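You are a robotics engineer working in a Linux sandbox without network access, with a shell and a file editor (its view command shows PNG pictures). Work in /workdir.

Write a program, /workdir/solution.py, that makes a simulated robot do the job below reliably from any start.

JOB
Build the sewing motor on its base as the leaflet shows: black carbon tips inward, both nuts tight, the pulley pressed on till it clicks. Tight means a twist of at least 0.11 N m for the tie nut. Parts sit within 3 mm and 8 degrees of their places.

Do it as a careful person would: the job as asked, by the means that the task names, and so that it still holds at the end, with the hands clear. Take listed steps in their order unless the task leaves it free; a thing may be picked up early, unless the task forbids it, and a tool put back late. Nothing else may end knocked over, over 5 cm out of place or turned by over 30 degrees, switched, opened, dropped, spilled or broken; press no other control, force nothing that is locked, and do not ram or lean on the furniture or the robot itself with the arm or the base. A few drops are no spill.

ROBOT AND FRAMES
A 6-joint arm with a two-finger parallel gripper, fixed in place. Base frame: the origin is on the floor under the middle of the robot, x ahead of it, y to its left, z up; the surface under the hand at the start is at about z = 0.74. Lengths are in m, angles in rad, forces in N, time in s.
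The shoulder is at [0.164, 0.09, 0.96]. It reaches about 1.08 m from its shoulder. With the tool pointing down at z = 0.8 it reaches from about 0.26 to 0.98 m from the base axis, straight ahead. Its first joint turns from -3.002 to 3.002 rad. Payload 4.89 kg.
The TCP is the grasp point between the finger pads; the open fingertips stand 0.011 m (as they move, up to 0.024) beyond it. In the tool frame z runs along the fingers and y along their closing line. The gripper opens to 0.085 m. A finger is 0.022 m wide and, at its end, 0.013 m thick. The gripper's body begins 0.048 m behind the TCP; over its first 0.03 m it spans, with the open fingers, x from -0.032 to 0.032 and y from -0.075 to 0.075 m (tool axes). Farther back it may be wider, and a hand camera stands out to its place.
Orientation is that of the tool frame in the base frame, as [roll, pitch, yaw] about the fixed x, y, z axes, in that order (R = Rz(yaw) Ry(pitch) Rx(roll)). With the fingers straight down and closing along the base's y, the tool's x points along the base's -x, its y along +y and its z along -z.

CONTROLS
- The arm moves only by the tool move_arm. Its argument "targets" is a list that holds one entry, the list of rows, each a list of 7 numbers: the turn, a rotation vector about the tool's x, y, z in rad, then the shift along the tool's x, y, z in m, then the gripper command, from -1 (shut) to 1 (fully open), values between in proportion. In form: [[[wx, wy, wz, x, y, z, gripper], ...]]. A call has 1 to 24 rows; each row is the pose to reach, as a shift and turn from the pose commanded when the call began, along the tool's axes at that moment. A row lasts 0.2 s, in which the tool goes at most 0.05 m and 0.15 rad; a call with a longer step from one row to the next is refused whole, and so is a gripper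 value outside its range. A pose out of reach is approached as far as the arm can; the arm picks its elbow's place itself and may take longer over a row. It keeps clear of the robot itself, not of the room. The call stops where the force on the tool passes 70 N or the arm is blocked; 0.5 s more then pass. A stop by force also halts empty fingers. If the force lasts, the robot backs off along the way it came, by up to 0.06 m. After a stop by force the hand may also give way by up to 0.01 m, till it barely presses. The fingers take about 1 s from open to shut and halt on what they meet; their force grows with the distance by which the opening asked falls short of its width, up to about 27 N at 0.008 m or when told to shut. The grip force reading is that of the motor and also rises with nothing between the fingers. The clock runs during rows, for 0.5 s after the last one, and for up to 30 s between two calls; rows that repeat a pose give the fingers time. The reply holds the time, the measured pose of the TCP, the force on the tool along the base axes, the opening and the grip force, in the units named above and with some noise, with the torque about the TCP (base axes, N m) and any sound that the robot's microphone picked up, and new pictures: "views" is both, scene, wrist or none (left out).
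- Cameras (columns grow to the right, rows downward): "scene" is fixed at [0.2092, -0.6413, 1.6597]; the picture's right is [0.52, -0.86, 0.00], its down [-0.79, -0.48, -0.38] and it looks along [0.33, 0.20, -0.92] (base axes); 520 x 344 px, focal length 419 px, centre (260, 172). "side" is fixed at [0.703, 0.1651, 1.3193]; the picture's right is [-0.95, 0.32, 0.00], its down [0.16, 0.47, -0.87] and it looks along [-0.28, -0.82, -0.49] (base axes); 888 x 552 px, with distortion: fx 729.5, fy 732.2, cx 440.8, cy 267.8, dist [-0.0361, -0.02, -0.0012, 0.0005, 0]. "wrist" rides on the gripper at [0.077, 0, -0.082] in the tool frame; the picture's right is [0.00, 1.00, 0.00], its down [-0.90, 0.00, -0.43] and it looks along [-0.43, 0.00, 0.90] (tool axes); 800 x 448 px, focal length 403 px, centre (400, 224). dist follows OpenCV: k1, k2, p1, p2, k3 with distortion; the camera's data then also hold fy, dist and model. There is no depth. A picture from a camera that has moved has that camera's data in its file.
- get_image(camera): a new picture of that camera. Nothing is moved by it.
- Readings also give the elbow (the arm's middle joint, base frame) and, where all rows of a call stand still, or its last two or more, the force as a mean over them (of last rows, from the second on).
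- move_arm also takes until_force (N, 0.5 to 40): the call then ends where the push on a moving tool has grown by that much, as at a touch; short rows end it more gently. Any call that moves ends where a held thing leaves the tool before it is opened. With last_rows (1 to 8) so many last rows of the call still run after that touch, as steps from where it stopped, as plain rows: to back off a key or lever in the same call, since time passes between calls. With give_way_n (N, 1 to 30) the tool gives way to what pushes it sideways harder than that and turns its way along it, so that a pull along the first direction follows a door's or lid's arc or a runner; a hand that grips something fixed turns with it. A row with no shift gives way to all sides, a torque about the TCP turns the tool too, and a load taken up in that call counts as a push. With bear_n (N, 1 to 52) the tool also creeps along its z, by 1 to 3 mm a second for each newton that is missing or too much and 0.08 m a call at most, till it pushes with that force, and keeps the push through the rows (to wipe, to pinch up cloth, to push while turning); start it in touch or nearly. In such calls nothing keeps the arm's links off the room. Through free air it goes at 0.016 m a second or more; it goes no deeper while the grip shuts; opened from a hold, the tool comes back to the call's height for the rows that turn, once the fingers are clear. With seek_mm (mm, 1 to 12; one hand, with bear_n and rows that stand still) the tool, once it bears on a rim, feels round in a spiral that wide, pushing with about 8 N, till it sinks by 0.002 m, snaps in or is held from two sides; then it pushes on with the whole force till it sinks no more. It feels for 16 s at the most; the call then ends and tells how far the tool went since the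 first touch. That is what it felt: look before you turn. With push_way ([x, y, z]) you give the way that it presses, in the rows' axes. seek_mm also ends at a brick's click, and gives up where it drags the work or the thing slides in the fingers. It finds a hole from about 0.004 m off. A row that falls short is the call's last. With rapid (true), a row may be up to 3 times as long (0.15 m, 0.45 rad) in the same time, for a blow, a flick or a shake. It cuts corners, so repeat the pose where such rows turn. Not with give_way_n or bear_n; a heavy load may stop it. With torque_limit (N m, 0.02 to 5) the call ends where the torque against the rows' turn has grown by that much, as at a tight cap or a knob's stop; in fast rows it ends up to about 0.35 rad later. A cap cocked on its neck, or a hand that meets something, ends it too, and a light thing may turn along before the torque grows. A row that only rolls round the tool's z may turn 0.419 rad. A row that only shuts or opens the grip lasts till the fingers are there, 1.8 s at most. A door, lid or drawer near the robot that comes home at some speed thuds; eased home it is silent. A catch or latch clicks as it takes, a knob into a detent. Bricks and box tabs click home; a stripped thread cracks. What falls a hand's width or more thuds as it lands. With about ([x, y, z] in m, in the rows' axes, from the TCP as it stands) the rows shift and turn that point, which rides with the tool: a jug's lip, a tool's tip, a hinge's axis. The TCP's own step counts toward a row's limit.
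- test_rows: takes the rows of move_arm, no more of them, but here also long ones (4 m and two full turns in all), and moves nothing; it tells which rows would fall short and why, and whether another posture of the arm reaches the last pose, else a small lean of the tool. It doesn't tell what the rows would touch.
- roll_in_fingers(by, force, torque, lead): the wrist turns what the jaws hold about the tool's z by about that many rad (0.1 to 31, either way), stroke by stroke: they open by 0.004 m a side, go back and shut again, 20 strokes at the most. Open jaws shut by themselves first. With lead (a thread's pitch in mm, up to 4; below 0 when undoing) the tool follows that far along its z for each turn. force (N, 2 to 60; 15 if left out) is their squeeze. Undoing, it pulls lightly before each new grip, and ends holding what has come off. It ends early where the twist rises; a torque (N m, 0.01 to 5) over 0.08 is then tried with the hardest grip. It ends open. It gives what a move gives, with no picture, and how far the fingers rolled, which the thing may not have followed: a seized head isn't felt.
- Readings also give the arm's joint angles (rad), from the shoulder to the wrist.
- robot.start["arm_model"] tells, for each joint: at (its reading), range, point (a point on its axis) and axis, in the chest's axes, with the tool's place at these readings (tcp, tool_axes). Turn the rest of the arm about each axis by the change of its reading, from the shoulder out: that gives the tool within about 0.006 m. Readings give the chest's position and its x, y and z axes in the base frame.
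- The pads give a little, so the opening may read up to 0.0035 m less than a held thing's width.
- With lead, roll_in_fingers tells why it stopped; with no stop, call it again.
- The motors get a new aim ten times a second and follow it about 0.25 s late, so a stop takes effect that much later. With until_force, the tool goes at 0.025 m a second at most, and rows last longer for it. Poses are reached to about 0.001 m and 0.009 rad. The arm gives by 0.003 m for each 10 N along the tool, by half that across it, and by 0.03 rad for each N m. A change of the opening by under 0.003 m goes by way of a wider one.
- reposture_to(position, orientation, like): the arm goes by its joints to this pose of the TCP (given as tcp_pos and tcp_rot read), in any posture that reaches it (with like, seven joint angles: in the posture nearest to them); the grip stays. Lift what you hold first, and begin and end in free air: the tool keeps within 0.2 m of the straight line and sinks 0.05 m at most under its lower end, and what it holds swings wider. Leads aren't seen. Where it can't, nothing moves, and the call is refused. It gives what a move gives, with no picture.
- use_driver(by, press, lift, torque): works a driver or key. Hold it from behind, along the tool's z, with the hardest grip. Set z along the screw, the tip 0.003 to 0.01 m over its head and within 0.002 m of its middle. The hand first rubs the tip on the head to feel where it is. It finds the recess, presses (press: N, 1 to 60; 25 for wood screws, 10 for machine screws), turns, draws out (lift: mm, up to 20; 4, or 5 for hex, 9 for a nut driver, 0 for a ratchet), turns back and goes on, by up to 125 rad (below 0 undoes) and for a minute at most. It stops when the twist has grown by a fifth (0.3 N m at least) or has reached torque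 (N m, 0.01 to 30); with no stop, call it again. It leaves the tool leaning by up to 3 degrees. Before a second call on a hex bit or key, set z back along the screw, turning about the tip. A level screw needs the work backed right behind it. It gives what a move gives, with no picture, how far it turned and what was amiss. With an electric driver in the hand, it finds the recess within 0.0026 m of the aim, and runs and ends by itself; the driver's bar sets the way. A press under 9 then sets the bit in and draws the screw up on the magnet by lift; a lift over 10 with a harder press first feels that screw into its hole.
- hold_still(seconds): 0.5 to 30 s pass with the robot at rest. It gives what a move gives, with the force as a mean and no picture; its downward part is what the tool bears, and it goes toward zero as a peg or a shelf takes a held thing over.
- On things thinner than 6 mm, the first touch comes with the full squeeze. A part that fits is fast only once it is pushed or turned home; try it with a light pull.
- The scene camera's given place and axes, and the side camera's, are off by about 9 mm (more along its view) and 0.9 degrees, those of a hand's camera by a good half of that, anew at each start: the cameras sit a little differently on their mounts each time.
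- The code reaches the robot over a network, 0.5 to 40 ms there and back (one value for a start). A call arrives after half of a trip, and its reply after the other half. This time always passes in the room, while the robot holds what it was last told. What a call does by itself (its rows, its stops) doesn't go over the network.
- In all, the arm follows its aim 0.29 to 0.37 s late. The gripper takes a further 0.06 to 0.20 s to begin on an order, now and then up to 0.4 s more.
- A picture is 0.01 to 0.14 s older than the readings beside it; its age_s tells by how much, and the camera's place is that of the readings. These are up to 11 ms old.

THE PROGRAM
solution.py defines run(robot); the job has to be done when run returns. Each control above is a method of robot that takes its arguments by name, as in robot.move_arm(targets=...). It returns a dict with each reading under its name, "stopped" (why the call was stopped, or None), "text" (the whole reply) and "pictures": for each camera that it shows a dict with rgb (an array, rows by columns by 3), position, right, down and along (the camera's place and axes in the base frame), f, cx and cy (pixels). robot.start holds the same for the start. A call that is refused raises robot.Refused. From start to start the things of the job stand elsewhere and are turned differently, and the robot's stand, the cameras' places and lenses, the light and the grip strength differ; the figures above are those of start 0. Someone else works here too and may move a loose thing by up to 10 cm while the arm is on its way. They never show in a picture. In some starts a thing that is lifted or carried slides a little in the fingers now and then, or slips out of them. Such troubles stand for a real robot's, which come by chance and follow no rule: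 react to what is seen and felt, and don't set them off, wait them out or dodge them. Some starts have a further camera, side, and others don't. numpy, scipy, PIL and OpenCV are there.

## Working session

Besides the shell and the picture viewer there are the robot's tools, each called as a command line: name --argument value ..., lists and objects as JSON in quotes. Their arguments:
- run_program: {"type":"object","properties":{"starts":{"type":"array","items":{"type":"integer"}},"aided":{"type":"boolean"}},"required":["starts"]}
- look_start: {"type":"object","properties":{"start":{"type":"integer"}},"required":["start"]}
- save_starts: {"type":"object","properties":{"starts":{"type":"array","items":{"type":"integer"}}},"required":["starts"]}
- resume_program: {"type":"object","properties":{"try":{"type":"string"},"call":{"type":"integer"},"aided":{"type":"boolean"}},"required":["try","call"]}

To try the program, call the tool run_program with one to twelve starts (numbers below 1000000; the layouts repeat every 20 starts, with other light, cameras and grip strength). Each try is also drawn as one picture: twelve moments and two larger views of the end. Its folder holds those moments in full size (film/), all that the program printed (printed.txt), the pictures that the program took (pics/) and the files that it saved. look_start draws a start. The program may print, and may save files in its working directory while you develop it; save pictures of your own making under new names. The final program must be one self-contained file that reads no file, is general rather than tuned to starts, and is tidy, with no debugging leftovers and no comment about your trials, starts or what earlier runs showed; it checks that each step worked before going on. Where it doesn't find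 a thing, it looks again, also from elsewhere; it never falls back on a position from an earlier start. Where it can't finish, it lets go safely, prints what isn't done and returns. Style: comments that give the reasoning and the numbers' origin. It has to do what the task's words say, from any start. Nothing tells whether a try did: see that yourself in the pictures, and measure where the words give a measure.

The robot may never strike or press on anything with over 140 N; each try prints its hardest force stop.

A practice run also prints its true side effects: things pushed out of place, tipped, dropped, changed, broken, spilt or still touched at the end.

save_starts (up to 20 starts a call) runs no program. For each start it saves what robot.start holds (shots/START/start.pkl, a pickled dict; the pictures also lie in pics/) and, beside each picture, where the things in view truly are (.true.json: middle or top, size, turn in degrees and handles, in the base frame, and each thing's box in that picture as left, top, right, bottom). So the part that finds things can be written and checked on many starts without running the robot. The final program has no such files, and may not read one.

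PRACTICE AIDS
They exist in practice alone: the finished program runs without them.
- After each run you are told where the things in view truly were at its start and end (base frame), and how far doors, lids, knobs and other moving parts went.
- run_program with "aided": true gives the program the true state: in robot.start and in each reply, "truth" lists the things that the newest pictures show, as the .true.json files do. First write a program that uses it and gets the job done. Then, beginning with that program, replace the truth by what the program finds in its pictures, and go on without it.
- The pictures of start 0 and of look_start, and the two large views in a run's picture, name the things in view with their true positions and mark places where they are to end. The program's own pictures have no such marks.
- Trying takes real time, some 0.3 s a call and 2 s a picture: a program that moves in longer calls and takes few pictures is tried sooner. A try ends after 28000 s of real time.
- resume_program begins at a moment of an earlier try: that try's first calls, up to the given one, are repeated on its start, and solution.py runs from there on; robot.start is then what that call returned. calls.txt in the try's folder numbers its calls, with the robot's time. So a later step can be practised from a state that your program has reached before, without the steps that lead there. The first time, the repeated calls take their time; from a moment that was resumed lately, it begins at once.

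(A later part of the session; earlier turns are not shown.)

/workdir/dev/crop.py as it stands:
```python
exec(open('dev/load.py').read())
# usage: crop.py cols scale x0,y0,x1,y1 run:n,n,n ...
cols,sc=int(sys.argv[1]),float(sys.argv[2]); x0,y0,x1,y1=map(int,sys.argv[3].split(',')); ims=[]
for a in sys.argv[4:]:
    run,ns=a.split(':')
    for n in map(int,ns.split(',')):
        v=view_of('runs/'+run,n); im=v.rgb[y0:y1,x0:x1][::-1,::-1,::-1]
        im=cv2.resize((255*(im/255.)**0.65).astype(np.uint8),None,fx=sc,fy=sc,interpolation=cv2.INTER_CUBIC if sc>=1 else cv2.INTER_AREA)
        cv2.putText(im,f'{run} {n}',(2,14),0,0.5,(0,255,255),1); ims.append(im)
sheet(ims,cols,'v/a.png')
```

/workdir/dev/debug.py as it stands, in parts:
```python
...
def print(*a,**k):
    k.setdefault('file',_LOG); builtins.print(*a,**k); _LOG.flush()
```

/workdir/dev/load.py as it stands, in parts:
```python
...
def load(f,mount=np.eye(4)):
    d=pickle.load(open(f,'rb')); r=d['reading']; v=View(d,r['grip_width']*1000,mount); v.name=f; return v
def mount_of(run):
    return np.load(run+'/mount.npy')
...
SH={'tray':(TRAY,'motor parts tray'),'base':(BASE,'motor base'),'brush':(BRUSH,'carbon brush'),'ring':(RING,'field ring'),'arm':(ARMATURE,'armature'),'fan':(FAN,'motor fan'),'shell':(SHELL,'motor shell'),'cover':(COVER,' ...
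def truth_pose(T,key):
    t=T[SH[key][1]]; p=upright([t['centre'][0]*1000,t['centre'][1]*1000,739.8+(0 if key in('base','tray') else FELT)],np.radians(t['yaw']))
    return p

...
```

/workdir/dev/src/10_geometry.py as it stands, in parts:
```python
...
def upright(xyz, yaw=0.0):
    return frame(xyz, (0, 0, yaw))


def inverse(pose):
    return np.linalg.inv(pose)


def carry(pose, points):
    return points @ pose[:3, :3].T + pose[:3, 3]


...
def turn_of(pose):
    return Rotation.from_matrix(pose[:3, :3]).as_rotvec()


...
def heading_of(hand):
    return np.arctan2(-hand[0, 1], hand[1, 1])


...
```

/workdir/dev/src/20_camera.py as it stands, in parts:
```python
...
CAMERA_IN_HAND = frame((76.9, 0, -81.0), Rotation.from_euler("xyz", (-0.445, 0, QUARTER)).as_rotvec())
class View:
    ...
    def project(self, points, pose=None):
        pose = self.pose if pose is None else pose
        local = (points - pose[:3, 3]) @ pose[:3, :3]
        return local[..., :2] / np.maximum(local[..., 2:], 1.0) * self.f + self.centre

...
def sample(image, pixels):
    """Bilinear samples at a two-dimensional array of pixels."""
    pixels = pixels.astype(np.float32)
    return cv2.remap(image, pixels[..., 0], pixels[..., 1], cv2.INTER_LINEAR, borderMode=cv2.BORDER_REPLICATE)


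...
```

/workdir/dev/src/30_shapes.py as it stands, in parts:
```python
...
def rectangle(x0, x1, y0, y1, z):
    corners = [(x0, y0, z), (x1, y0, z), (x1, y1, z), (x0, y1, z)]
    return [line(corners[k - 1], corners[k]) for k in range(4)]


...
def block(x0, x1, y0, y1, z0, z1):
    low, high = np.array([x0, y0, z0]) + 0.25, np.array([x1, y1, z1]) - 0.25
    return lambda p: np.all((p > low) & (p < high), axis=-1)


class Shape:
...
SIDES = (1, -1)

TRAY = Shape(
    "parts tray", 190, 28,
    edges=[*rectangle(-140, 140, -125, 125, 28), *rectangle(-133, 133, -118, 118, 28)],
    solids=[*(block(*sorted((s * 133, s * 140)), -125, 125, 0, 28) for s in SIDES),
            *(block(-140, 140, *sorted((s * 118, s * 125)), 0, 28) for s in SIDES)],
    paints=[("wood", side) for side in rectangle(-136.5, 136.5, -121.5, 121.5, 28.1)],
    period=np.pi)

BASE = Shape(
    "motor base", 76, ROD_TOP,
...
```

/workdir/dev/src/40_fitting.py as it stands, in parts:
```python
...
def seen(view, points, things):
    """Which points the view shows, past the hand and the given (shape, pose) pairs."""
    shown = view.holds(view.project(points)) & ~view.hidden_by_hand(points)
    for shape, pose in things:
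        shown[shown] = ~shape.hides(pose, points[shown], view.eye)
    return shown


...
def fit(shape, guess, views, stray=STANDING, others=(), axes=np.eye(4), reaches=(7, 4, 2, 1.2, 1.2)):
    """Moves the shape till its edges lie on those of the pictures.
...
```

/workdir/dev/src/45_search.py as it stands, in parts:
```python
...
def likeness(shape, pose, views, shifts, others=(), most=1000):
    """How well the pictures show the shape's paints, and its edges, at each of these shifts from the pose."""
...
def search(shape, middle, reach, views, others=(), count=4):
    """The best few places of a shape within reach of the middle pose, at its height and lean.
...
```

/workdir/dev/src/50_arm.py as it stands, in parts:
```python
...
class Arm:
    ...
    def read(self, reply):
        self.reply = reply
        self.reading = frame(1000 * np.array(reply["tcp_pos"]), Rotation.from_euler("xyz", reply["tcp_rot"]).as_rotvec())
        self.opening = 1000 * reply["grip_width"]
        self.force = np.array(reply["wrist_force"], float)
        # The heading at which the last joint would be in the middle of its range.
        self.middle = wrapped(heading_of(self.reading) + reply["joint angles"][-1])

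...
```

View /workdir/start0/pics/000_side.png

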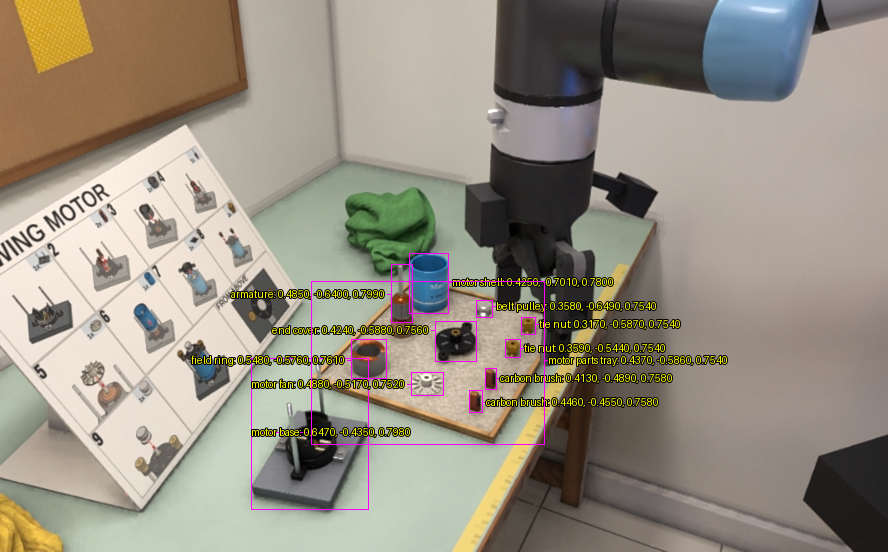

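```bash
cd /workdir && ls runs/010_start4 runs/010_start4/film | head -60; cat runs/010_start4/log.txt | head -150; ls runs/006_start1; cat shots/0/pics/000_scene.true.json | head -c 3000
```

```text
runs/010_start4:
calls.txt
film
film.png
log.txt
notes.pk
pics
printed.txt
solution.py
state.pk
view001.pk
view002.pk
view003.pk
view004.pk
view005.pk
view006.pk
view007.pk
view008.pk
view009.pk
view010.pk
view011.pk
view012.pk
view013.pk
view014.pk
view015.pk
view016.pk
view017.pk
view018.pk
view019.pk
view020.pk
view021.pk
view022.pk
view023.pk
view024.pk
view025.pk
view026.pk
view027.pk
view028.pk
view029.pk
view030.pk
view031.pk
view032.pk
view033.pk
view034.pk
view035.pk
view036.pk
view037.pk
view038.pk
view039.pk
view040.pk
view041.pk
view042.pk
view043.pk
view044.pk
view045.pk
view046.pk
view047.pk
view048.pk
view049.pk
view050.pk
first 0.5794373069179302 0.7624756147818385
mount [1.31 2.55 1.28] [0.31 8.81 4.  ] 739.7403178436724 0.11794714869496659
end cover [0.75, 0.13]
motor shell [0.73, 0.15]
field ring [0.64, 0.14]
armature [0.63, 0.16]
motor fan [0.72, 0.24]
belt pulley [0.76, 0.29]
tie nut [0.68, 0.66, 0.09]
carbon brush [0.66, 0.65, 0.17]
base [ 588.79 -428.53  739.74] -2.3095770827829876 0.729298431839305
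carbon brush opts [22.7, 22.5]
 refit [0.35 0.26 0.  ] 0.025 0.73
 touch False width 13.0 41.5 f [-0.6 -0.4  0.7]
 gripped [0.2 0.  0. ] [ 0.    0.   -2.23] 0.54
 in hand [0.26 0.   0.93] [ 2.69  0.76 -5.03]
  lifted same 0.98 w 12.5 
  hover same 0.78 w 12.5 
  base now [ 0.08 -0.14  0.  ] -1.2 0.62
  centred [ 0.24  0.37 12.82]
  touch True at [ 0.51 15.27 20.72] f [ 0.7 -0.7  0.6]
  seated same 0.6 w 12.5 
  open 16.299999999999997 [ 0.4  1.2 -0.8]
  left [-1.83 15.42 23.94] [  6.53 -10.58  25.52] 0.71
carbon brush opts [22.4, 22.4]
 refit [-0.14 -0.03  0.  ] -0.01 0.8
 touch False width 12.200000000000001 42.0 f [ 0.2  0.4 -0.1]
 gripped [ 0.06 -0.17  0.  ] [  0.    -0.   -15.67] 0.62
 in hand [-0.35 -0.17 -0.07] [ -1.11   3.06 -18.7 ]
  lifted same 1.01 w 12.2 
  hover same 0.48 w 12.2 
  base now [0.26 0.2  0.  ] -0.9 0.68
  centred [-1.78 -1.33 13.11]
  touch True at [  0.53 -13.38  26.81] f [0.7 0.1 0.5]
  SEEK [  0.61 -15.73  20.91] f [ 1.6 -0.2  1.3] 5 ;stopped in row 4: it sank and bears again, or is held from two sides; the commanded pose is now the measured one
  touch True at [  0.61 -15.73  21.01] f [ 0.  -0.5 -0.2]
  seated same 0.49 w 12.2 
  open 16.7 [-0.5 -0.5  0.4]
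  left [ -1.92 -13.38  23.35] [-93.71 -17.7   33.08] 0.57
field ring opts [-0.6, 17.4]
 refit [ 0.27 -0.04 -0.  ] -0.026 0.63
 touch False width 44.0 41.0 f [0.7 0.5 0. ]
 gripped [ 0.1  -0.06 -0.  ] [ 0.    0.   -4.51] 0.49
 in hand [-0.1  -0.06  0.11] [ 2.18 -0.82 -5.03]
  lifted same 0.81 w 44.0 
  hover same 0.54 w 43.7 
  base now [-0.14 -0.24 -0.  ] -0.4 0.68
  centred [-1.16 -0.34  7.93]
  touch True at [-0.47 -0.66 52.53] f [-0.5  0.1 -1.1]
  SEEK [ 0.56 -0.78 48.63] f [ 0.8  0.1 -2. ] 12 ;stopped in row 4: it sank and bears again, or is held from two sides; the commanded pose is now the measured one
  touch True at [ 0.76 -0.22 48.63] f [-0.3  0.   0.2]
  seated same 0.37 w 43.1 SLID?
  open 53.6 [0.4 0.  0.5]
  left [ 0.57 -0.16 48.68] [ -2.    -6.84 -42.18] 0.6
armature opts [23.6, 23.3]
 refit [ 0.09 -0.09  0.  ] -0.002 0.71
 touch False width 5.8999999999999995 40.1 f [0.  0.8 0.2]
 gripped [-0.02 -0.2  -0.  ] [ 0. -0.  0.] 0.58
 in hand [-0.66 -0.2   0.06] [-3.53  3.3  -1.03]
  lifted same 0.89 w 5.9 
  hover same 0.83 w 5.9 
  base now [ 0.01 -0.01  0.  ] -0.7 0.81
  centred [ 1.38 -0.47 61.39]
  touch True at [ 0.09 -0.72 20.39] f [-0.2  0.2 -0.1]
  seated same 0.83 w 5.9 
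  open 16.0 [0.4 0.2 0.5]
  left [ 1.56  0.14 23.68] [ -1.85 -37.82  -0.08] 0.77
base [ 588.71 -428.49  739.74] -2.3096461574438205 0.7648320141283532
shaft [ 0.25  0.03 20.6 ] tip [  0.33   0.32 127.6 ] 0.72
motor fan opts [0.7, 23.3]
 refit [ 0.34 -0.18  0.  ] -0.003 0.71
 touch False width 14.1 41.8 f [-0.5  0.1  0.1]
 gripped [-0.14  0.    0.  ] [ 0. -0. -0.] 0.55
 in hand [-0.7   0.   -0.36] [-0.17  0.73  1.53]
  lifted same 0.62 w 14.1 
  hover same 0.61 w 14.1 
  base now [-0.12 -0.    0.  ] 0.1 0.79
  centred [-1.35  0.34 47.21]
  touch True at [ 0.78  0.38 82.31] f [ 0.3 -0.1  1.3]
  seated same 0.38 w 14.1 SLID?
  open 23.7 [-0.1 -0.2 -0.3]
  left [ 1.06  0.13 84.15] [ 2.37  1.78 -0.23] 0.74
motor shell opts [23.6, 23.3]
 refit [ 0.04 -0.04  0.  ] -0.023 0.66
 touch False width 56.099999999999994 40.2 f [-0.3  0.9  3.1]
 gripped [-0.2   0.02  0.  ] [-0.   -0.   -0.04] 0.59
 in hand [-0.91  0.02 -0.93] [-0.71 -0.31  2.18]
  lifted same 0.93 w 56.1 
  hover same 0.91 w 56.1 
  base now [-0.13  0.06  0.  ] 1.5 0.66
  centred [ -0.11  -0.3  102.58]
  touch True at [ 0.42  0.45 29.58] f [-0.1 -0.6 -0.2]
  seated same 0.78 w 56.1 
  open 66.0 [ 0.5 -1.   0.2]
  left [ 0.06  0.68 29.91] [-0.73 -1.54 -0.14] 0.82
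base [ 588.79 -428.34  739.74] -2.3097850085986393 0.7064395536452914
shaft [ 0.03  0.01 20.61] tip [  0.34   0.22 127.61] 0.35
end cover opts [23.3, 23.3]
 refit [-0.06  0.03  0.  ] 0.001 0.73
 touch False width 17.3 41.2 f [ 0.3  0.4 -0.6]
 gripped [0.05 0.01 0.  ] [-0.  -0.  -0.5] 0.61
 in hand [ 0.31  0.01 -0.85] [-0.91  0.71  1.79]
  lifted same 0.92 w 17.3 
  hover same 0.14 w 17.3 SLID?
  base now [-0.32  0.32  0.  ] -0.7 0.72
  centred [-0.23  1.26 38.4 ]
  touch True at [-0.04  0.75 96.8 ] f [0.4 0.2 0.8]
  SEEK [ 0.13 -0.21 95.91] f [ 0.2 -4.4  6.6] 17 
  touch True at [-0.12 -0.33 95.91] f [ 1.6 -3.7  1.3]
  SEEK [ 0.56  1.06 95.81] f [-1.1  1.5  1.6] 6 ;stopped in row 4: it sank and bears again, or is held from two sides; the commanded pose is now the measured one
  touch True at [ 0.34  1.07 95.81] f [-0.2 -0.3  0.9]
  SEEK [ 0.18 -0.36 96.11] f [ 3.8 -1.5  1.4] 6 ;stopped in row 4: it sank and bears again, or is held from two sides; the commanded pose is now the measured one
  touch True at [ 0.34 -0.23 96.  ] f [ 0.6 -0.4 -1. ]
  seated same 0.13 w 17.3 SLID?
  open 28.400000000000002 [-0.7  1.1 -0.5]
  left [ 0.35 -0.7  94.24] [ 3.1   2.58 -0.49] 0.8
tie nut opts [23.6, 23.3]
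 refit [0.09 0.1  0.  ] -0.001 0.7
 touch False width 18.0 41.7 f [0.9 0.  0.7]
 gripped [0.16 0.07 0.  ] [-0.  0.  0.] 0.59
 in hand [ 0.19  0.07 -0.31] [ 3.78 -2.4   1.37]
  lifted same 0.77 w 18.0 
  hover same 0.77 w 18.0 
  base now [0.18 0.11 0.  ] -0.0 0.76
  centred [-0.02 -1.31  9.57]
  touch True at [ 38.44  -0.42 113.97] f [ 0.3 -0.8 -0.3]
  SEEK [ 38.5    0.14 107.97] f [4.3 1.5 6.1] 18 
  touch True at [ 38.5    0.14 107.97] f [ 2.3 -0.5  1.4]
  seated same 0.55 w 18.0 
ROLL [ 37.76  -0.26 106.76] -1.7404475011010512 None | [-0.1 -0.3 -0.2] ;fingers rolled: 12.008;strokes: 5
ROLL [ 37.79  -0.45 104.68] -1.1761338738992984 None | [-0.3 -1.4  0. ] ;fingers rolled: 12.008;strokes: 6
ROLL [ 37.86   0.71 103.81] -0.6081911462160796 None | [-0.8  0.3 -1.2] ;fingers rolled: 12.008;strokes: 6
ROLL [ 37.97   0.11 103.18] -1.420612811404356 the twist at the wrist rose to the torque asked for | [-0.6 -0.2  0.4] ;fingers rolled: 3.351;strokes: 4;stopped: the twist at the wrist rose to the torque asked for
  open 28.5 [ 0.5 -0.1 -0.2]
  left [ 39.02  -0.66 101.85] [-95.24 -27.59  -0.55] 0.66
tie nut opts [23.6, 23.2]
 refit [0.28 0.35 0.  ] -0.001 0.71
 touch False width 18.0 41.7 f [-1.   0.9  0.4]
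 gripped [-0.34  0.18 -0.  ] [-0. -0. -0.] 0.59
 in hand [-0.55  0.18  0.01] [ 0.88 -4.16 -4.63]
  lifted same 0.77 w 18.0 
  hover same 0.64 w 17.7 
  base now [0.41 0.16 0.  ] -5.0 0.78
  centred [ 0.13  0.15 12.39]
  touch True at [-37.56   0.06 108.09] f [1.  0.4 0.2]
  seated same 0.64 w 17.7 
ROLL [-38.57  -0.   107.94] -1.743210454042575 None | [ 0.1  0.5 -0.3] ;fingers rolled: 12.008;strokes: 5
ROLL [-38.42   0.37 106.74] -2.3389234092369504 the twist at the wrist rose to the torque asked for | [-0.3 -0.7 -0.2] ;fingers rolled: 9.966;strokes: 6;stopped: the twist at the wrist rose to the torque asked for
  open 28.0 [0.1 0.3 0.1]
  left [-36.79   0.33 101.32] [18.81 95.02  0.03] 0.64
T.pk
arm.pkl
arm.png
b0.pkl
b0.png
b1.pkl
b1.png
b2.pkl
b2.png
brush.pkl
brush.png
c0.pkl
c0.png
c1.pkl
c1.png
c2.pkl
c2.png
c3.pkl
c3.png
c4.pkl
c4.png
c5.pkl
c5.png
calls.txt
cover.pkl
cover.png
fan.pkl
fan.png
film
film.png
mount.npy
nut.pkl
nut.png
ov.pkl
ov.png
pics
printed.txt
pulley.pkl
pulley.png
ring.pkl
ring.png
shell.pkl
shell.png
solution.py
{"time_s": 0.0, "things": [{"name": "motor base", "centre": [0.647, -0.435, 0.798], "size": [0.124, 0.088, 0.116], "yaw": -122.0, "tilt": 0, "foot_top_z": [0.74, 0.856], "box": [251, 98, 306, 163]}, {"name": "carbon brush", "centre": [0.446, -0.455, 0.758], "size": [0.008, 0.013, 0.025], "yaw": -135.0, "tilt": 0, "foot_top_z": [0.746, 0.771], "box": [238, 200, 244, 207]}, {"name": "carbon brush", "centre": [0.413, -0.489, 0.758], "size": [0.008, 0.013, 0.025], "yaw": -135.0, "tilt": 0, "foot_top_z": [0.746, 0.771], "box": [243, 220, 249, 227]}, {"name": "field ring", "centre": [0.548, -0.576, 0.761], "size": [0.044, 0.044, 0.03], "yaw": 45.0, "tilt": 0, "foot_top_z": [0.746, 0.775], "box": [300, 182, 320, 204]}, {"name": "armature", "centre":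 [0.485, -0.64, 0.799], "size": [0.029, 0.029, 0.107], "yaw": 45.0, "tilt": 0, "foot_top_z": [0.746, 0.853], "box": [316, 217, 331, 235]}, {"name": "motor fan", "centre": [0.488, -0.517, 0.752], "size": [0.04, 0.04, 0.013], "yaw": 45.0, "tilt": 0, "foot_top_z": [0.746, 0.759], "box": [265, 195, 283, 212]}, {"name": "motor shell", "centre": [0.425, -0.701, 0.78], "size": [0.056, 0.056, 0.068], "yaw": -135.0, "tilt": 0, "foot_top_z": [0.746, 0.814], "box": [320, 250, 352, 283]}, {"name": "end cover", "centre": [0.424, -0.588, 0.756], "size": [0.091, 0.056, 0.021], "yaw": 45.0, "tilt": 0, "foot_top_z": [0.746, 0.767], "box": [274, 222, 300, 263]}, {"name": "tie nut", "centre": [0.359, -0.544, 0.754], "size": [0.018, 0.018, 0.017], "yaw": 45.0, "tilt": 0, "foot_top_z": [0.746, 0.763], "box": [250, 252, 259, 262]}, {"name": "tie nut", "centre": [0.317, -0.587, 0.754], "size": [0.018, 0.018, 0.017], "yaw": 45.0, "tilt": 0, "foot_top_z": [0.746, 0.763], "box": [257, 280, 266, 290]}, {"name": "belt pulley", "centre": [0.358, -0.649, 0.754], "size": [0.022, 0.022, 0.016], "yaw": 45.0, "tilt": 0, "foot_top_z": [0.746, 0.762], "box": [291, 278, 302, 289]}, {"name": "motor parts tray", "centre": [0.437, -0.586, 0.754], "size": [0.28, 0.25, 0.028], "yaw": -135.0, "tilt": 0, "foot_top_z": [0.74, 0.768], "box": [221, 168, 364, 317]}]}
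```

```bash
cd /workdir && cat > dev/t_tray.py <<'EOF'
exec(open('dev/load.py').read())
runs=sorted(glob.glob('runs/006_start*'))
def tray(z,a,b,w):
    return Shape("parts tray", 190, 28, edges=[*rectangle(-a, a, -b, b, z), *rectangle(-a+w, a-w, -b+w, b-w, z)],solids=[block(0,0,0,0,0,0)],paints=[("wood", side) for side in rectangle(-a+w/2, a-w/2, -b+w/2, b-w/2, z)],period=np.pi)
run=runs[0]; M=mount_of(run); V=[load(f'{run}/c{k}.pkl',M) for k in range(6)]; T=pickle.load(open(run+'/T.pk','rb')); p=truth_pose(T,'tray')
for z in (8,10,12,14,16):
  for w in (4,6,8):
    q,s=fit(tray(z,140,125,w),p,V); print(z,w,round(s,2),(inverse(p)@q)[:3,3])
EOF
python dev/t_tray.py
```

```text
8 4 0.34 [0.68 0.47 0.  ]
8 6 0.41 [-0.87  0.37  0.  ]
8 8 0.37 [0.68 0.26 0.  ]
10 4 0.31 [-0.16  0.1  -0.  ]
10 6 0.65 [ 0.2  -0.11 -0.  ]
10 8 0.47 [-0.26 -0.37 -0.  ]
12 4 0.25 [-0.82  1.66 -0.  ]
12 6 0.25 [ 0.2   0.03 -0.  ]
12 8 0.33 [ 0.12  0.61 -0.  ]
14 4 0.25 [ 1.27  1.51 -0.  ]
14 6 0.21 [ 0.35  0.62 -0.  ]
14 8 0.31 [-0.11 -0.83 -0.  ]
16 4 0.18 [ 0.31  1.65 -0.  ]
16 6 0.25 [-1.62  1.5  -0.  ]
16 8 0.28 [-1.15 -0.89 -0.  ]
```

```bash
cd /workdir && python - <<'EOF'
import re
s=open('dev/src/30_shapes.py').read()
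a=s.index('TRAY = Shape('); b=s.index('BASE = Shape(')
s=s[:a]+'''TRAY = Shape(
    "parts tray", 190, 10,
    edges=[*rectangle(-140, 140, -125, 125, 10), *rectangle(-134, 134, -119, 119, 10)],
    solids=[*(block(*sorted((s * 134, s * 140)), -125, 125, 0, 10) for s in SIDES),
            *(block(-140, 140, *sorted((s * 119, s * 125)), 0, 10) for s in SIDES)],
    paints=[("wood", side) for side in rectangle(-137, 137, -122, 122, 10.1)],
    period=np.pi)

'''+s[b:]
open('dev/src/30_shapes.py','w').write(s)
EOF
cat > dev/t_tray.py <<'EOF'
exec(open('dev/load.py').read())
for run in sorted(glob.glob('runs/006_start*')):
    M=mount_of(run); T=pickle.load(open(run+'/T.pk','rb')); p=truth_pose(T,'tray'); v=load(f'{run}/ov.pkl'); c=truth_pose(T,'cover')
    t=time.time(); F=search(TRAY,upright((*c[:2,3],740)),60,[v],count=2); print(run,[(round(m,2),(inverse(p)@q)[:2,3]) for m,q in F],round(time.time()-t,1),(inverse(p)@c)[:2,3],likeness(TRAY,F[0][1],[v],np.zeros((1,3))))
    print('   ',{k:(inverse(p)@truth_pose(T,k))[:2,3].round().tolist() for k in SH})
EOF
python dev/t_tray.py; python dev/crop.py 2 1 0,0,800,448 007_start3:32,54 010_start4:27,31
```

```text
runs/006_start1 [(np.float64(0.28), array([-3.18, -9.75])), (np.float64(0.15), array([-22.86, -10.46]))] 0.6 [ 9.77 -7.24] (array([0.66], dtype=float32), array([0.62], dtype=float32))
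    {'tray': [0.0, 0.0], 'base': [-248.0, 15.0], 'brush': [-100.0, -85.0], 'ring': [-85.0, 72.0], 'arm': [5.0, 73.0], 'fan': [-85.0, -11.0], 'shell': [90.0, 73.0], 'cover': [10.0, -7.0], 'nut': [25.0, -85.0], 'pulley': [100.0, -12.0]}
runs/006_start13 [(np.float64(0.16), array([ -0.24, -41.26])), (np.float64(0.14), array([  0.55, -24.31]))] 0.6 [10.61 -7.78] (array([0.3], dtype=float32), array([0.52], dtype=float32))
    {'tray': [0.0, 0.0], 'base': [-248.0, 19.0], 'brush': [-99.0, -85.0], 'ring': [-85.0, 72.0], 'arm': [6.0, 72.0], 'fan': [-84.0, -12.0], 'shell': [91.0, 72.0], 'cover': [11.0, -8.0], 'nut': [25.0, -85.0], 'pulley': [100.0, -11.0]}
runs/006_start17 [(np.float64(0.14), array([-9.34, -1.31])), (np.float64(0.12), array([-14.86,  15.21]))] 0.6 [10.61 -7.78] (array([0.33], dtype=float32), array([0.48], dtype=float32))
    {'tray': [-0.0, 0.0], 'base': [-264.0, 9.0], 'brush': [-99.0, -85.0], 'ring': [-85.0, 72.0], 'arm': [6.0, 72.0], 'fan': [-84.0, -12.0], 'shell': [91.0, 72.0], 'cover': [11.0, -8.0], 'nut': [25.0, -85.0], 'pulley': [100.0, -13.0]}
runs/006_start18 [(np.float64(0.32), array([-15.91,  -3.29])), (np.float64(0.19), array([-0.25, -3.2 ]))] 0.6 [ 9.66 -8.7 ] (array([0.64], dtype=float32), array([0.65], dtype=float32))
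    {'tray': [-0.0, 0.0], 'base': [-240.0, -13.0], 'brush': [-100.0, -85.0], 'ring': [-84.0, 72.0], 'arm': [5.0, 72.0], 'fan': [-85.0, -12.0], 'shell': [90.0, 71.0], 'cover': [10.0, -9.0], 'nut': [24.0, -85.0], 'pulley': [100.0, -13.0]}
runs/006_start3 [(np.float64(0.16), array([-1.91, -4.34])), (np.float64(0.14), array([13.92, -9.88]))] 0.6 [10.1  -8.18] (array([0.32], dtype=float32), array([0.58], dtype=float32))
    {'tray': [-0.0, 0.0], 'base': [-246.0, -11.0], 'brush': [-101.0, -85.0], 'ring': [-84.0, 72.0], 'arm': [5.0, 72.0], 'fan': [-85.0, -11.0], 'shell': [91.0, 72.0], 'cover': [10.0, -8.0], 'nut': [25.0, -86.0], 'pulley': [100.0, -13.0]}
runs/006_start5 [(np.float64(0.36), array([  1.61, -13.65])), (np.float64(0.21), array([  2.09, -30.28]))] 0.7 [10.05 -8.31] (array([0.5], dtype=float32), array([0.73], dtype=float32))
    {'tray': [0.0, 0.0], 'base': [-269.0, -43.0], 'brush': [-100.0, -85.0], 'ring': [-85.0, 71.0], 'arm': [4.0, 72.0], 'fan': [-85.0, -12.0], 'shell': [90.0, 72.0], 'cover': [10.0, -8.0], 'nut': [25.0, -85.0], 'pulley': [99.0, -12.0]}
runs/006_start8 [(np.float64(0.19), array([  4.79, -25.95])), (np.float64(0.12), array([-10.71,  18.06]))] 0.7 [10.61 -7.78] (array([0.45], dtype=float32), array([0.47], dtype=float32))
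    {'tray': [0.0, 0.0], 'base': [-249.0, -47.0], 'brush': [-99.0, -85.0], 'ring': [-85.0, 72.0], 'arm': [6.0, 72.0], 'fan': [-84.0, -12.0], 'shell': [91.0, 72.0], 'cover': [11.0, -8.0], 'nut': [25.0, -85.0], 'pulley': [100.0, -11.0]}
runs/006_start9 [(np.float64(0.28), array([ -0.02, -29.33])), (np.float64(0.09), array([ 17.61, -29.4 ]))] 0.6 [ 9.9  -8.49] (array([0.46], dtype=float32), array([0.55], dtype=float32))
    {'tray': [-0.0, 0.0], 'base': [-252.0, 5.0], 'brush': [-100.0, -86.0], 'ring': [-86.0, 71.0], 'arm': [5.0, 71.0], 'fan': [-85.0, -13.0], 'shell': [90.0, 71.0], 'cover': [10.0, -8.0], 'nut': [25.0, -86.0], 'pulley': [100.0, -12.0]}
```

View /workdir/v/a.png

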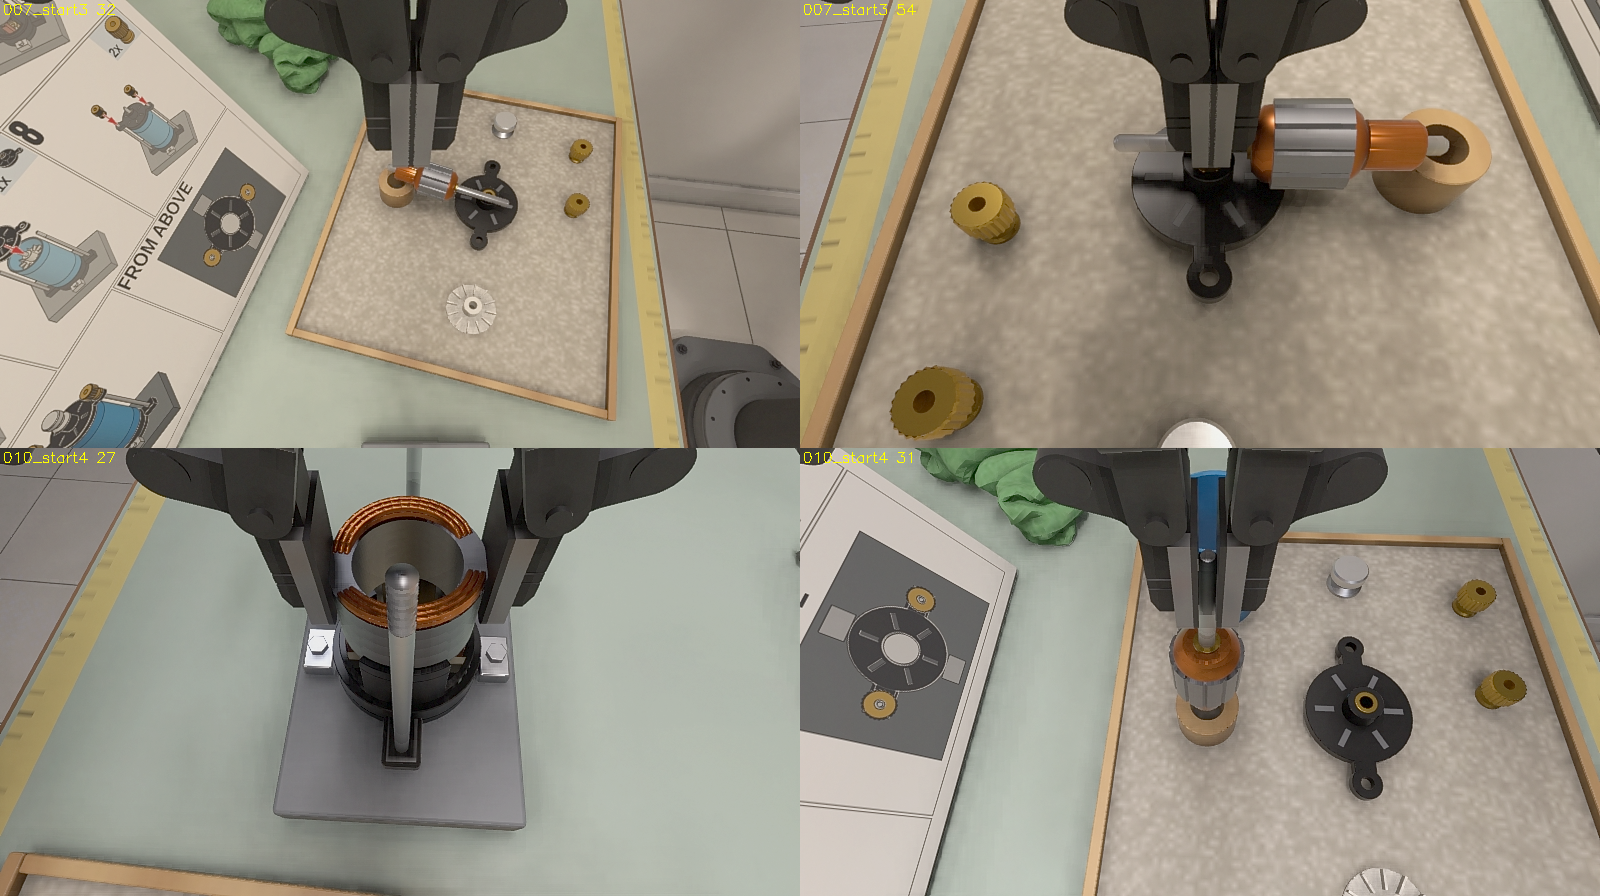

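```bash
cd /workdir && ls -l --time-style=full-iso runs/010_start4/view001.pk runs/010_start4/view070.pk runs/010_start4/log.txt runs/010_start2/view001.pk runs/010_start2/log.txt runs/010_start2/solution.py runs/009_start2/log.txt runs/011_start2/*.txt; wc -l runs/010_start*/calls.txt; tail -3 runs/010_start4/calls.txt | cut -c1-200; ls runs/010_start4/*.pk | wc -l; du -sh runs; df -h /workdir | tail -1; grep -n -i -B2 -A2 "LOST" runs/008_start*/log.txt runs/008_start*/printed.txt runs/007*/printed.txt 2>/dev/null | cut -c1-200 | head -40; grep -n "stopped\|left the" runs/008_start[01]/calls.txt | cut -c1-250 | head -20
```

```text
-rw-r--r-- 1 agent agent   4084 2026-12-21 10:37:36.420195965 +0000 runs/009_start2/log.txt
-rw-r--r-- 1 agent agent   8527 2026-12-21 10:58:11.206958717 +0000 runs/010_start2/log.txt
-rw-r--r-- 1 agent agent  42380 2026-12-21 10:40:38.993695708 +0000 runs/010_start2/solution.py
-rw-r--r-- 1 agent agent 478693 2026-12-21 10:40:43.048529650 +0000 runs/010_start2/view001.pk
-rw-r--r-- 1 agent agent   8097 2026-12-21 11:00:43.748655896 +0000 runs/010_start4/log.txt
-rw-r--r-- 1 agent agent 498166 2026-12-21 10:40:42.801271088 +0000 runs/010_start4/view001.pk
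-rw-r--r-- 1 agent agent 431078 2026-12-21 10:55:29.811720690 +0000 runs/010_start4/view070.pk
-rw-r--r-- 1 agent agent   4256 1970-01-01 00:00:00.000000000 +0000 runs/011_start2/calls.txt
-rw-r--r-- 1 agent agent      0 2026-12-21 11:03:10.642819406 +0000 runs/011_start2/log.txt
-rw-r--r-- 1 agent agent      0 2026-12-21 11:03:09.961865592 +0000 runs/011_start2/printed.txt
  475 runs/010_start2/calls.txt
  487 runs/010_start4/calls.txt
  962 total
485 924.5 s get_image
486 928.4 s move_arm
487 928.4 s get_image
91
992M	runs
/dev/vda        252G  2.5G   79G   3% /
runs/008_start0/printed.txt-89-  lifted same 0.9 w 55.5 
runs/008_start0/printed.txt-90-  hover same 0.05 w 0.1 SLID?
runs/008_start0/printed.txt:91:  LOST motor shell
runs/008_start0/printed.txt-92-base [ 646.53 -435.01  739.95] -2.1296673425775303 0.702758524289761
runs/008_start0/printed.txt-93-shaft [-1.8   0.82 33.17] tip [ -7.87  -1.3  139.98] 0.22
--
runs/008_start1/printed.txt-105-  lifted same 0.95 w 17.3 
runs/008_start1/printed.txt-106-  hover same 0.1 w 0.1 SLID?
runs/008_start1/printed.txt:107:  LOST end cover
runs/008_start1/printed.txt-108-tie nut opts [23.4, 23.4]
runs/008_start1/printed.txt-109- refit [-0.17  0.02  0.  ] -0.0 0.64
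--
runs/008_start1/printed.txt-127-  lifted same 0.85 w 17.7 
runs/008_start1/printed.txt-128-  hover same 0.0 w 0.1 SLID?
runs/008_start1/printed.txt:129:  LOST tie nut
runs/008_start1/printed.txt-130-base [ 624.17 -425.48  739.88] -2.703141130984346 0.6185036090281196
runs/008_start1/printed.txt-131-shaft [ 4.09  0.23 45.72] tip [ -2.25  -0.67 152.53] 0.15
```

```bash
cd /workdir && cat > dev/t_bias.py <<'EOF'
exec(open('dev/load.py').read())
for run in ['runs/010_start4','runs/010_start2']:
  for n in list(range(1,30,2))+list(range(30,90,6)):
    d=pickle.load(open(f'{run}/view{n:03d}.pk','rb')); h=d['given']@inverse(CAMERA_IN_HAND); r=d['reading']
    print(n,r[:3,3].round(),round(heading_of(r),2),h[:3,3]-r[:3,3],1000*turn_of(h@inverse(r)))
EOF
python dev/t_bias.py; cat dev/x2.py
```

```text
1 [ 415. -515. 1129.] -0.89 [ 0.14 -0.4  -0.35] [1.7  1.88 0.37]
3 [ 416. -584.  922.] 0.41 [ 0.4  -0.42 -0.52] [0.42 0.51 0.94]
5 [ 364. -532.  898.] -0.9 [-0.02 -0.25 -0.22] [0.73 1.24 0.47]
7 [ 403. -596.  923.] -2.19 [-0.05 -0.57 -0.37] [ 1.12  1.15 -0.21]
9 [ 590. -429.  900.] -0.73 [ 0.15 -0.37 -0.45] [2.04 1.66 0.06]
11 [ 407. -487.  806.] -2.35 [ 0.1  -0.21 -0.26] [1.08 1.86 0.75]
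13 [ 404. -488.  806.] -2.32 [ 0.4  -0.21 -0.23] [0.14 1.42 0.72]
15 [ 600. -438.  799.] -2.31 [ 0.02 -0.34 -0.51] [0.63 0.53 0.56]
17 [ 439. -454.  807.] 0.79 [-0.13 -0.13 -0.31] [-0.1   0.96 -0.25]
19 [ 438. -454.  806.] 0.78 [ 0.23 -0.34 -0.34] [ 1.03 -0.18 -0.25]
21 [ 577. -418.  800.] -2.29 [-0.1  -0.07 -0.43] [ 1.39  0.27 -0.4 ]
23 [ 538. -574.  809.] -2.39 [-0.09 -0.32 -0.32] [0.09 1.52 0.  ]
25 [ 537. -575.  799.] -2.42 [-0.1  -0.47 -0.43] [0.56 1.68 0.06]
27 [ 588. -429.  821.] 0.88 [ 0.03 -0.33 -0.39] [ 0.26  2.26 -0.19]
29 [ 474. -638.  891.] -2.31 [ 0.1  -0.5  -0.46] [1.17 1.11 1.06]
30 [ 474. -639.  854.] -2.31 [ 0.11 -0.29 -0.05] [1.24 0.32 1.03]
36 [ 589. -428.  899.] -0.74 [-0.02 -0.35 -0.47] [0.86 0.41 0.82]
42 [ 588. -429.  854.] 0.83 [-0.04 -0.32 -0.37] [ 0.    1.42 -0.22]
48 [ 588. -430.  835.] -2.31 [ 0.3  -0.52 -0.22] [1.08 0.79 0.4 ]
54 [ 415. -586.  781.] 0.78 [-0.09 -0.47 -0.15] [0.04 1.85 0.51]
60 [ 348. -540.  778.] -2.31 [ 0.13 -0.62 -0.08] [ 1.77  1.35 -0.56]
66 [ 563. -457.  877.] -0.61 [ 0.18 -0.24 -0.52] [0.6  2.09 0.35]
72 [ 613. -400.  894.] -2.31 [ 0.03 -0.55 -0.43] [ 0.42  0.04 -0.1 ]
78 [ 589. -428.  900.] -0.73 [-0.   -0.54 -0.32] [ 2.06  2.09 -0.18]
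84 [ 589. -428.  888.] -2.31 [ 0.05 -0.62 -0.3 ] [ 0.87  1.54 -0.03]
1 [ 496. -423. 1130.] -0.71 [-0.21  0.41 -0.38] [ 1.85 -2.59 -0.38]
3 [ 434. -588.  923.] 0.59 [ 0.05  0.46 -0.29] [ 1.57 -1.76 -1.31]
5 [ 372. -547.  897.] -0.71 [-0.81  0.6  -0.45] [ 2.32 -1.48 -1.35]
7 [ 421. -601.  922.] -2.01 [-0.36  0.05 -0.5 ] [ 1.68 -0.96  0.39]
9 [ 588. -400.  899.] -0.75 [-0.35  0.43 -0.19] [ 1.84 -0.04 -1.68]
11 [ 412. -491.  806.] -2.32 [-0.33  0.31 -0.72] [ 2.06 -1.06 -1.53]
13 [ 410. -493.  807.] -2.34 [-0.11  0.65 -0.42] [ 1.96 -1.03 -0.74]
15 [ 598. -410.  799.] -2.32 [-0.5   0.41 -0.21] [ 1.26 -1.74 -1.04]
17 [ 448. -460.  806.] 0.79 [-0.19  0.38 -0.14] [ 1.79 -1.13 -0.48]
19 [ 447. -460.  806.] 0.77 [-0.36  0.31 -0.46] [ 1.62 -1.05 -0.82]
21 [ 576. -392.  800.] -2.32 [-0.5   0.53 -0.39] [ 1.79 -0.47 -0.42]
23 [ 547. -581.  811.] -2.32 [-0.49  0.61 -0.79] [ 1.76 -1.43 -0.37]
25 [ 547. -582.  798.] -2.28 [-0.67  0.78 -0.68] [ 2.14 -0.81 -0.58]
27 [ 586. -401.  819.] 0.82 [ 0.06  0.18 -0.36] [ 2.65 -1.07 -1.21]
29 [ 484. -645.  888.] -2.32 [-0.34  0.38 -0.5 ] [ 0.95 -0.46  0.42]
30 [ 483. -645.  855.] -2.32 [-0.05  0.4  -0.32] [ 1.05 -0.7   0.48]
36 [ 587. -401.  900.] -0.74 [-0.33  0.54 -0.17] [ 1.65 -1.11 -0.69]
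42 [ 588. -400.  852.] 0.83 [-0.37  0.33 -0.57] [ 1.09 -1.24 -0.67]
48 [ 587. -400.  833.] -2.31 [-0.61  0.4  -0.26] [ 1.78 -1.12 -0.82]
54 [ 424. -592.  780.] 0.79 [-0.27  0.5  -0.15] [ 1.56 -1.38 -1.32]
60 [ 315. -591.  777.] -2.31 [-0.19  0.46 -0.71] [ 1.87 -1.64 -1.22]
66 [ 560. -428.  877.] -0.61 [-0.2   0.48 -0.17] [ 1.96 -2.08 -1.38]
72 [ 612. -373.  893.] -2.32 [-0.5   0.49 -0.53] [ 0.75 -1.91 -1.33]
78 [ 587. -401.  899.] -2.31 [-0.47  0.39 -0.13] [ 1.48 -1.45 -1.09]
84 [ 587. -401.  903.] -2.32 [-0.24  0.63 -0.43] [ 1.82 -1.55 -0.52]
def run(robot):
    a=Arm(robot); rng=np.random.default_rng(0); L=[]
    def rec(tag): L.append((tag,a.aim.copy(),a.pose.copy(),a.reply['joint angles'],a.reply['time']))
    T=hand_down((590,-410,900),0.8); a.go(T,rest=3); rec('arrive')
    for k in range(60):
        a.follow([shifted(T,[*rng.uniform(-1.5,1.5,2),0])]); rec('one')
        a.follow([a.aim]); rec('hold')
    for ax in range(3):
        a.go(T,rest=2); rec('arrive')
        for k in range(30):
            a.follow([shifted(a.aim,np.eye(3)[ax]*0.25)]); rec('ramp%d'%ax)
    pickle.dump(L,open('L.pk','wb'))
```

```bash
cd /workdir && cat > dev/t_tray.py <<'EOF'
exec(open('dev/load.py').read())
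for run in sorted(glob.glob('runs/006_start*')):
    M=mount_of(run); T=pickle.load(open(run+'/T.pk','rb')); p=truth_pose(T,'tray'); v=load(f'{run}/ov.pkl',M)
    hsv=cv2.cvtColor(v.rgb.astype(np.float32)/255,cv2.COLOR_RGB2HSV)
    out=[]
    for P in [np.vstack([q[1][0] for q in TRAY.paints]),np.vstack([q[0] for q in rectangle(-125,125,-110,110,5.5)]),np.vstack([q[0] for q in rectangle(-155,155,-135,140,0)])]:
        P=carry(p,P); P=P[seen(v,P,[])]; s=sample(hsv,v.project(P)[None])[0]; out.append(np.percentile(s,[10,50,90],axis=0).T.ravel())
    print(run[9:],'rim',out[0],'felt',out[1][[1,4,7]],'bench',out[2][[1,4,7]])
EOF
python dev/t_tray.py
```

```text
start1 rim [29.74 31.16 33.35  0.47  0.5   0.54  0.72  0.78  0.88] felt [35.87  0.24  0.69] bench [80.33  0.14  0.65]
start13 rim [28.87 30.86 33.01  0.47  0.49  0.53  0.56  0.67  0.79] felt [34.02  0.22  0.6 ] bench [85.49  0.12  0.58]
start17 rim [29.68 31.37 32.99  0.43  0.47  0.52  0.6   0.68  0.78] felt [34.94  0.2   0.61] bench [91.73  0.11  0.56]
start18 rim [30.84 33.17 35.4   0.45  0.48  0.52  0.65  0.78  0.86] felt [39.26  0.25  0.65] bench [82.58  0.15  0.65]
start3 rim [29.41 31.23 33.64  0.48  0.53  0.57  0.6   0.72  0.87] felt [34.02  0.28  0.66] bench [67.52  0.16  0.64]
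start5 rim [28.91 30.21 31.98  0.49  0.53  0.57  0.66  0.75  0.82] felt [32.36  0.28  0.67] bench [60.29  0.16  0.61]
start8 rim [28.85 30.44 32.67  0.49  0.52  0.56  0.63  0.7   0.79] felt [34.83  0.27  0.63] bench [71.2   0.16  0.57]
start9 rim [30.09 32.03 33.59  0.45  0.49  0.52  0.54  0.82  0.87] felt [34.71  0.22  0.71] bench [80.91  0.13  0.68]
```

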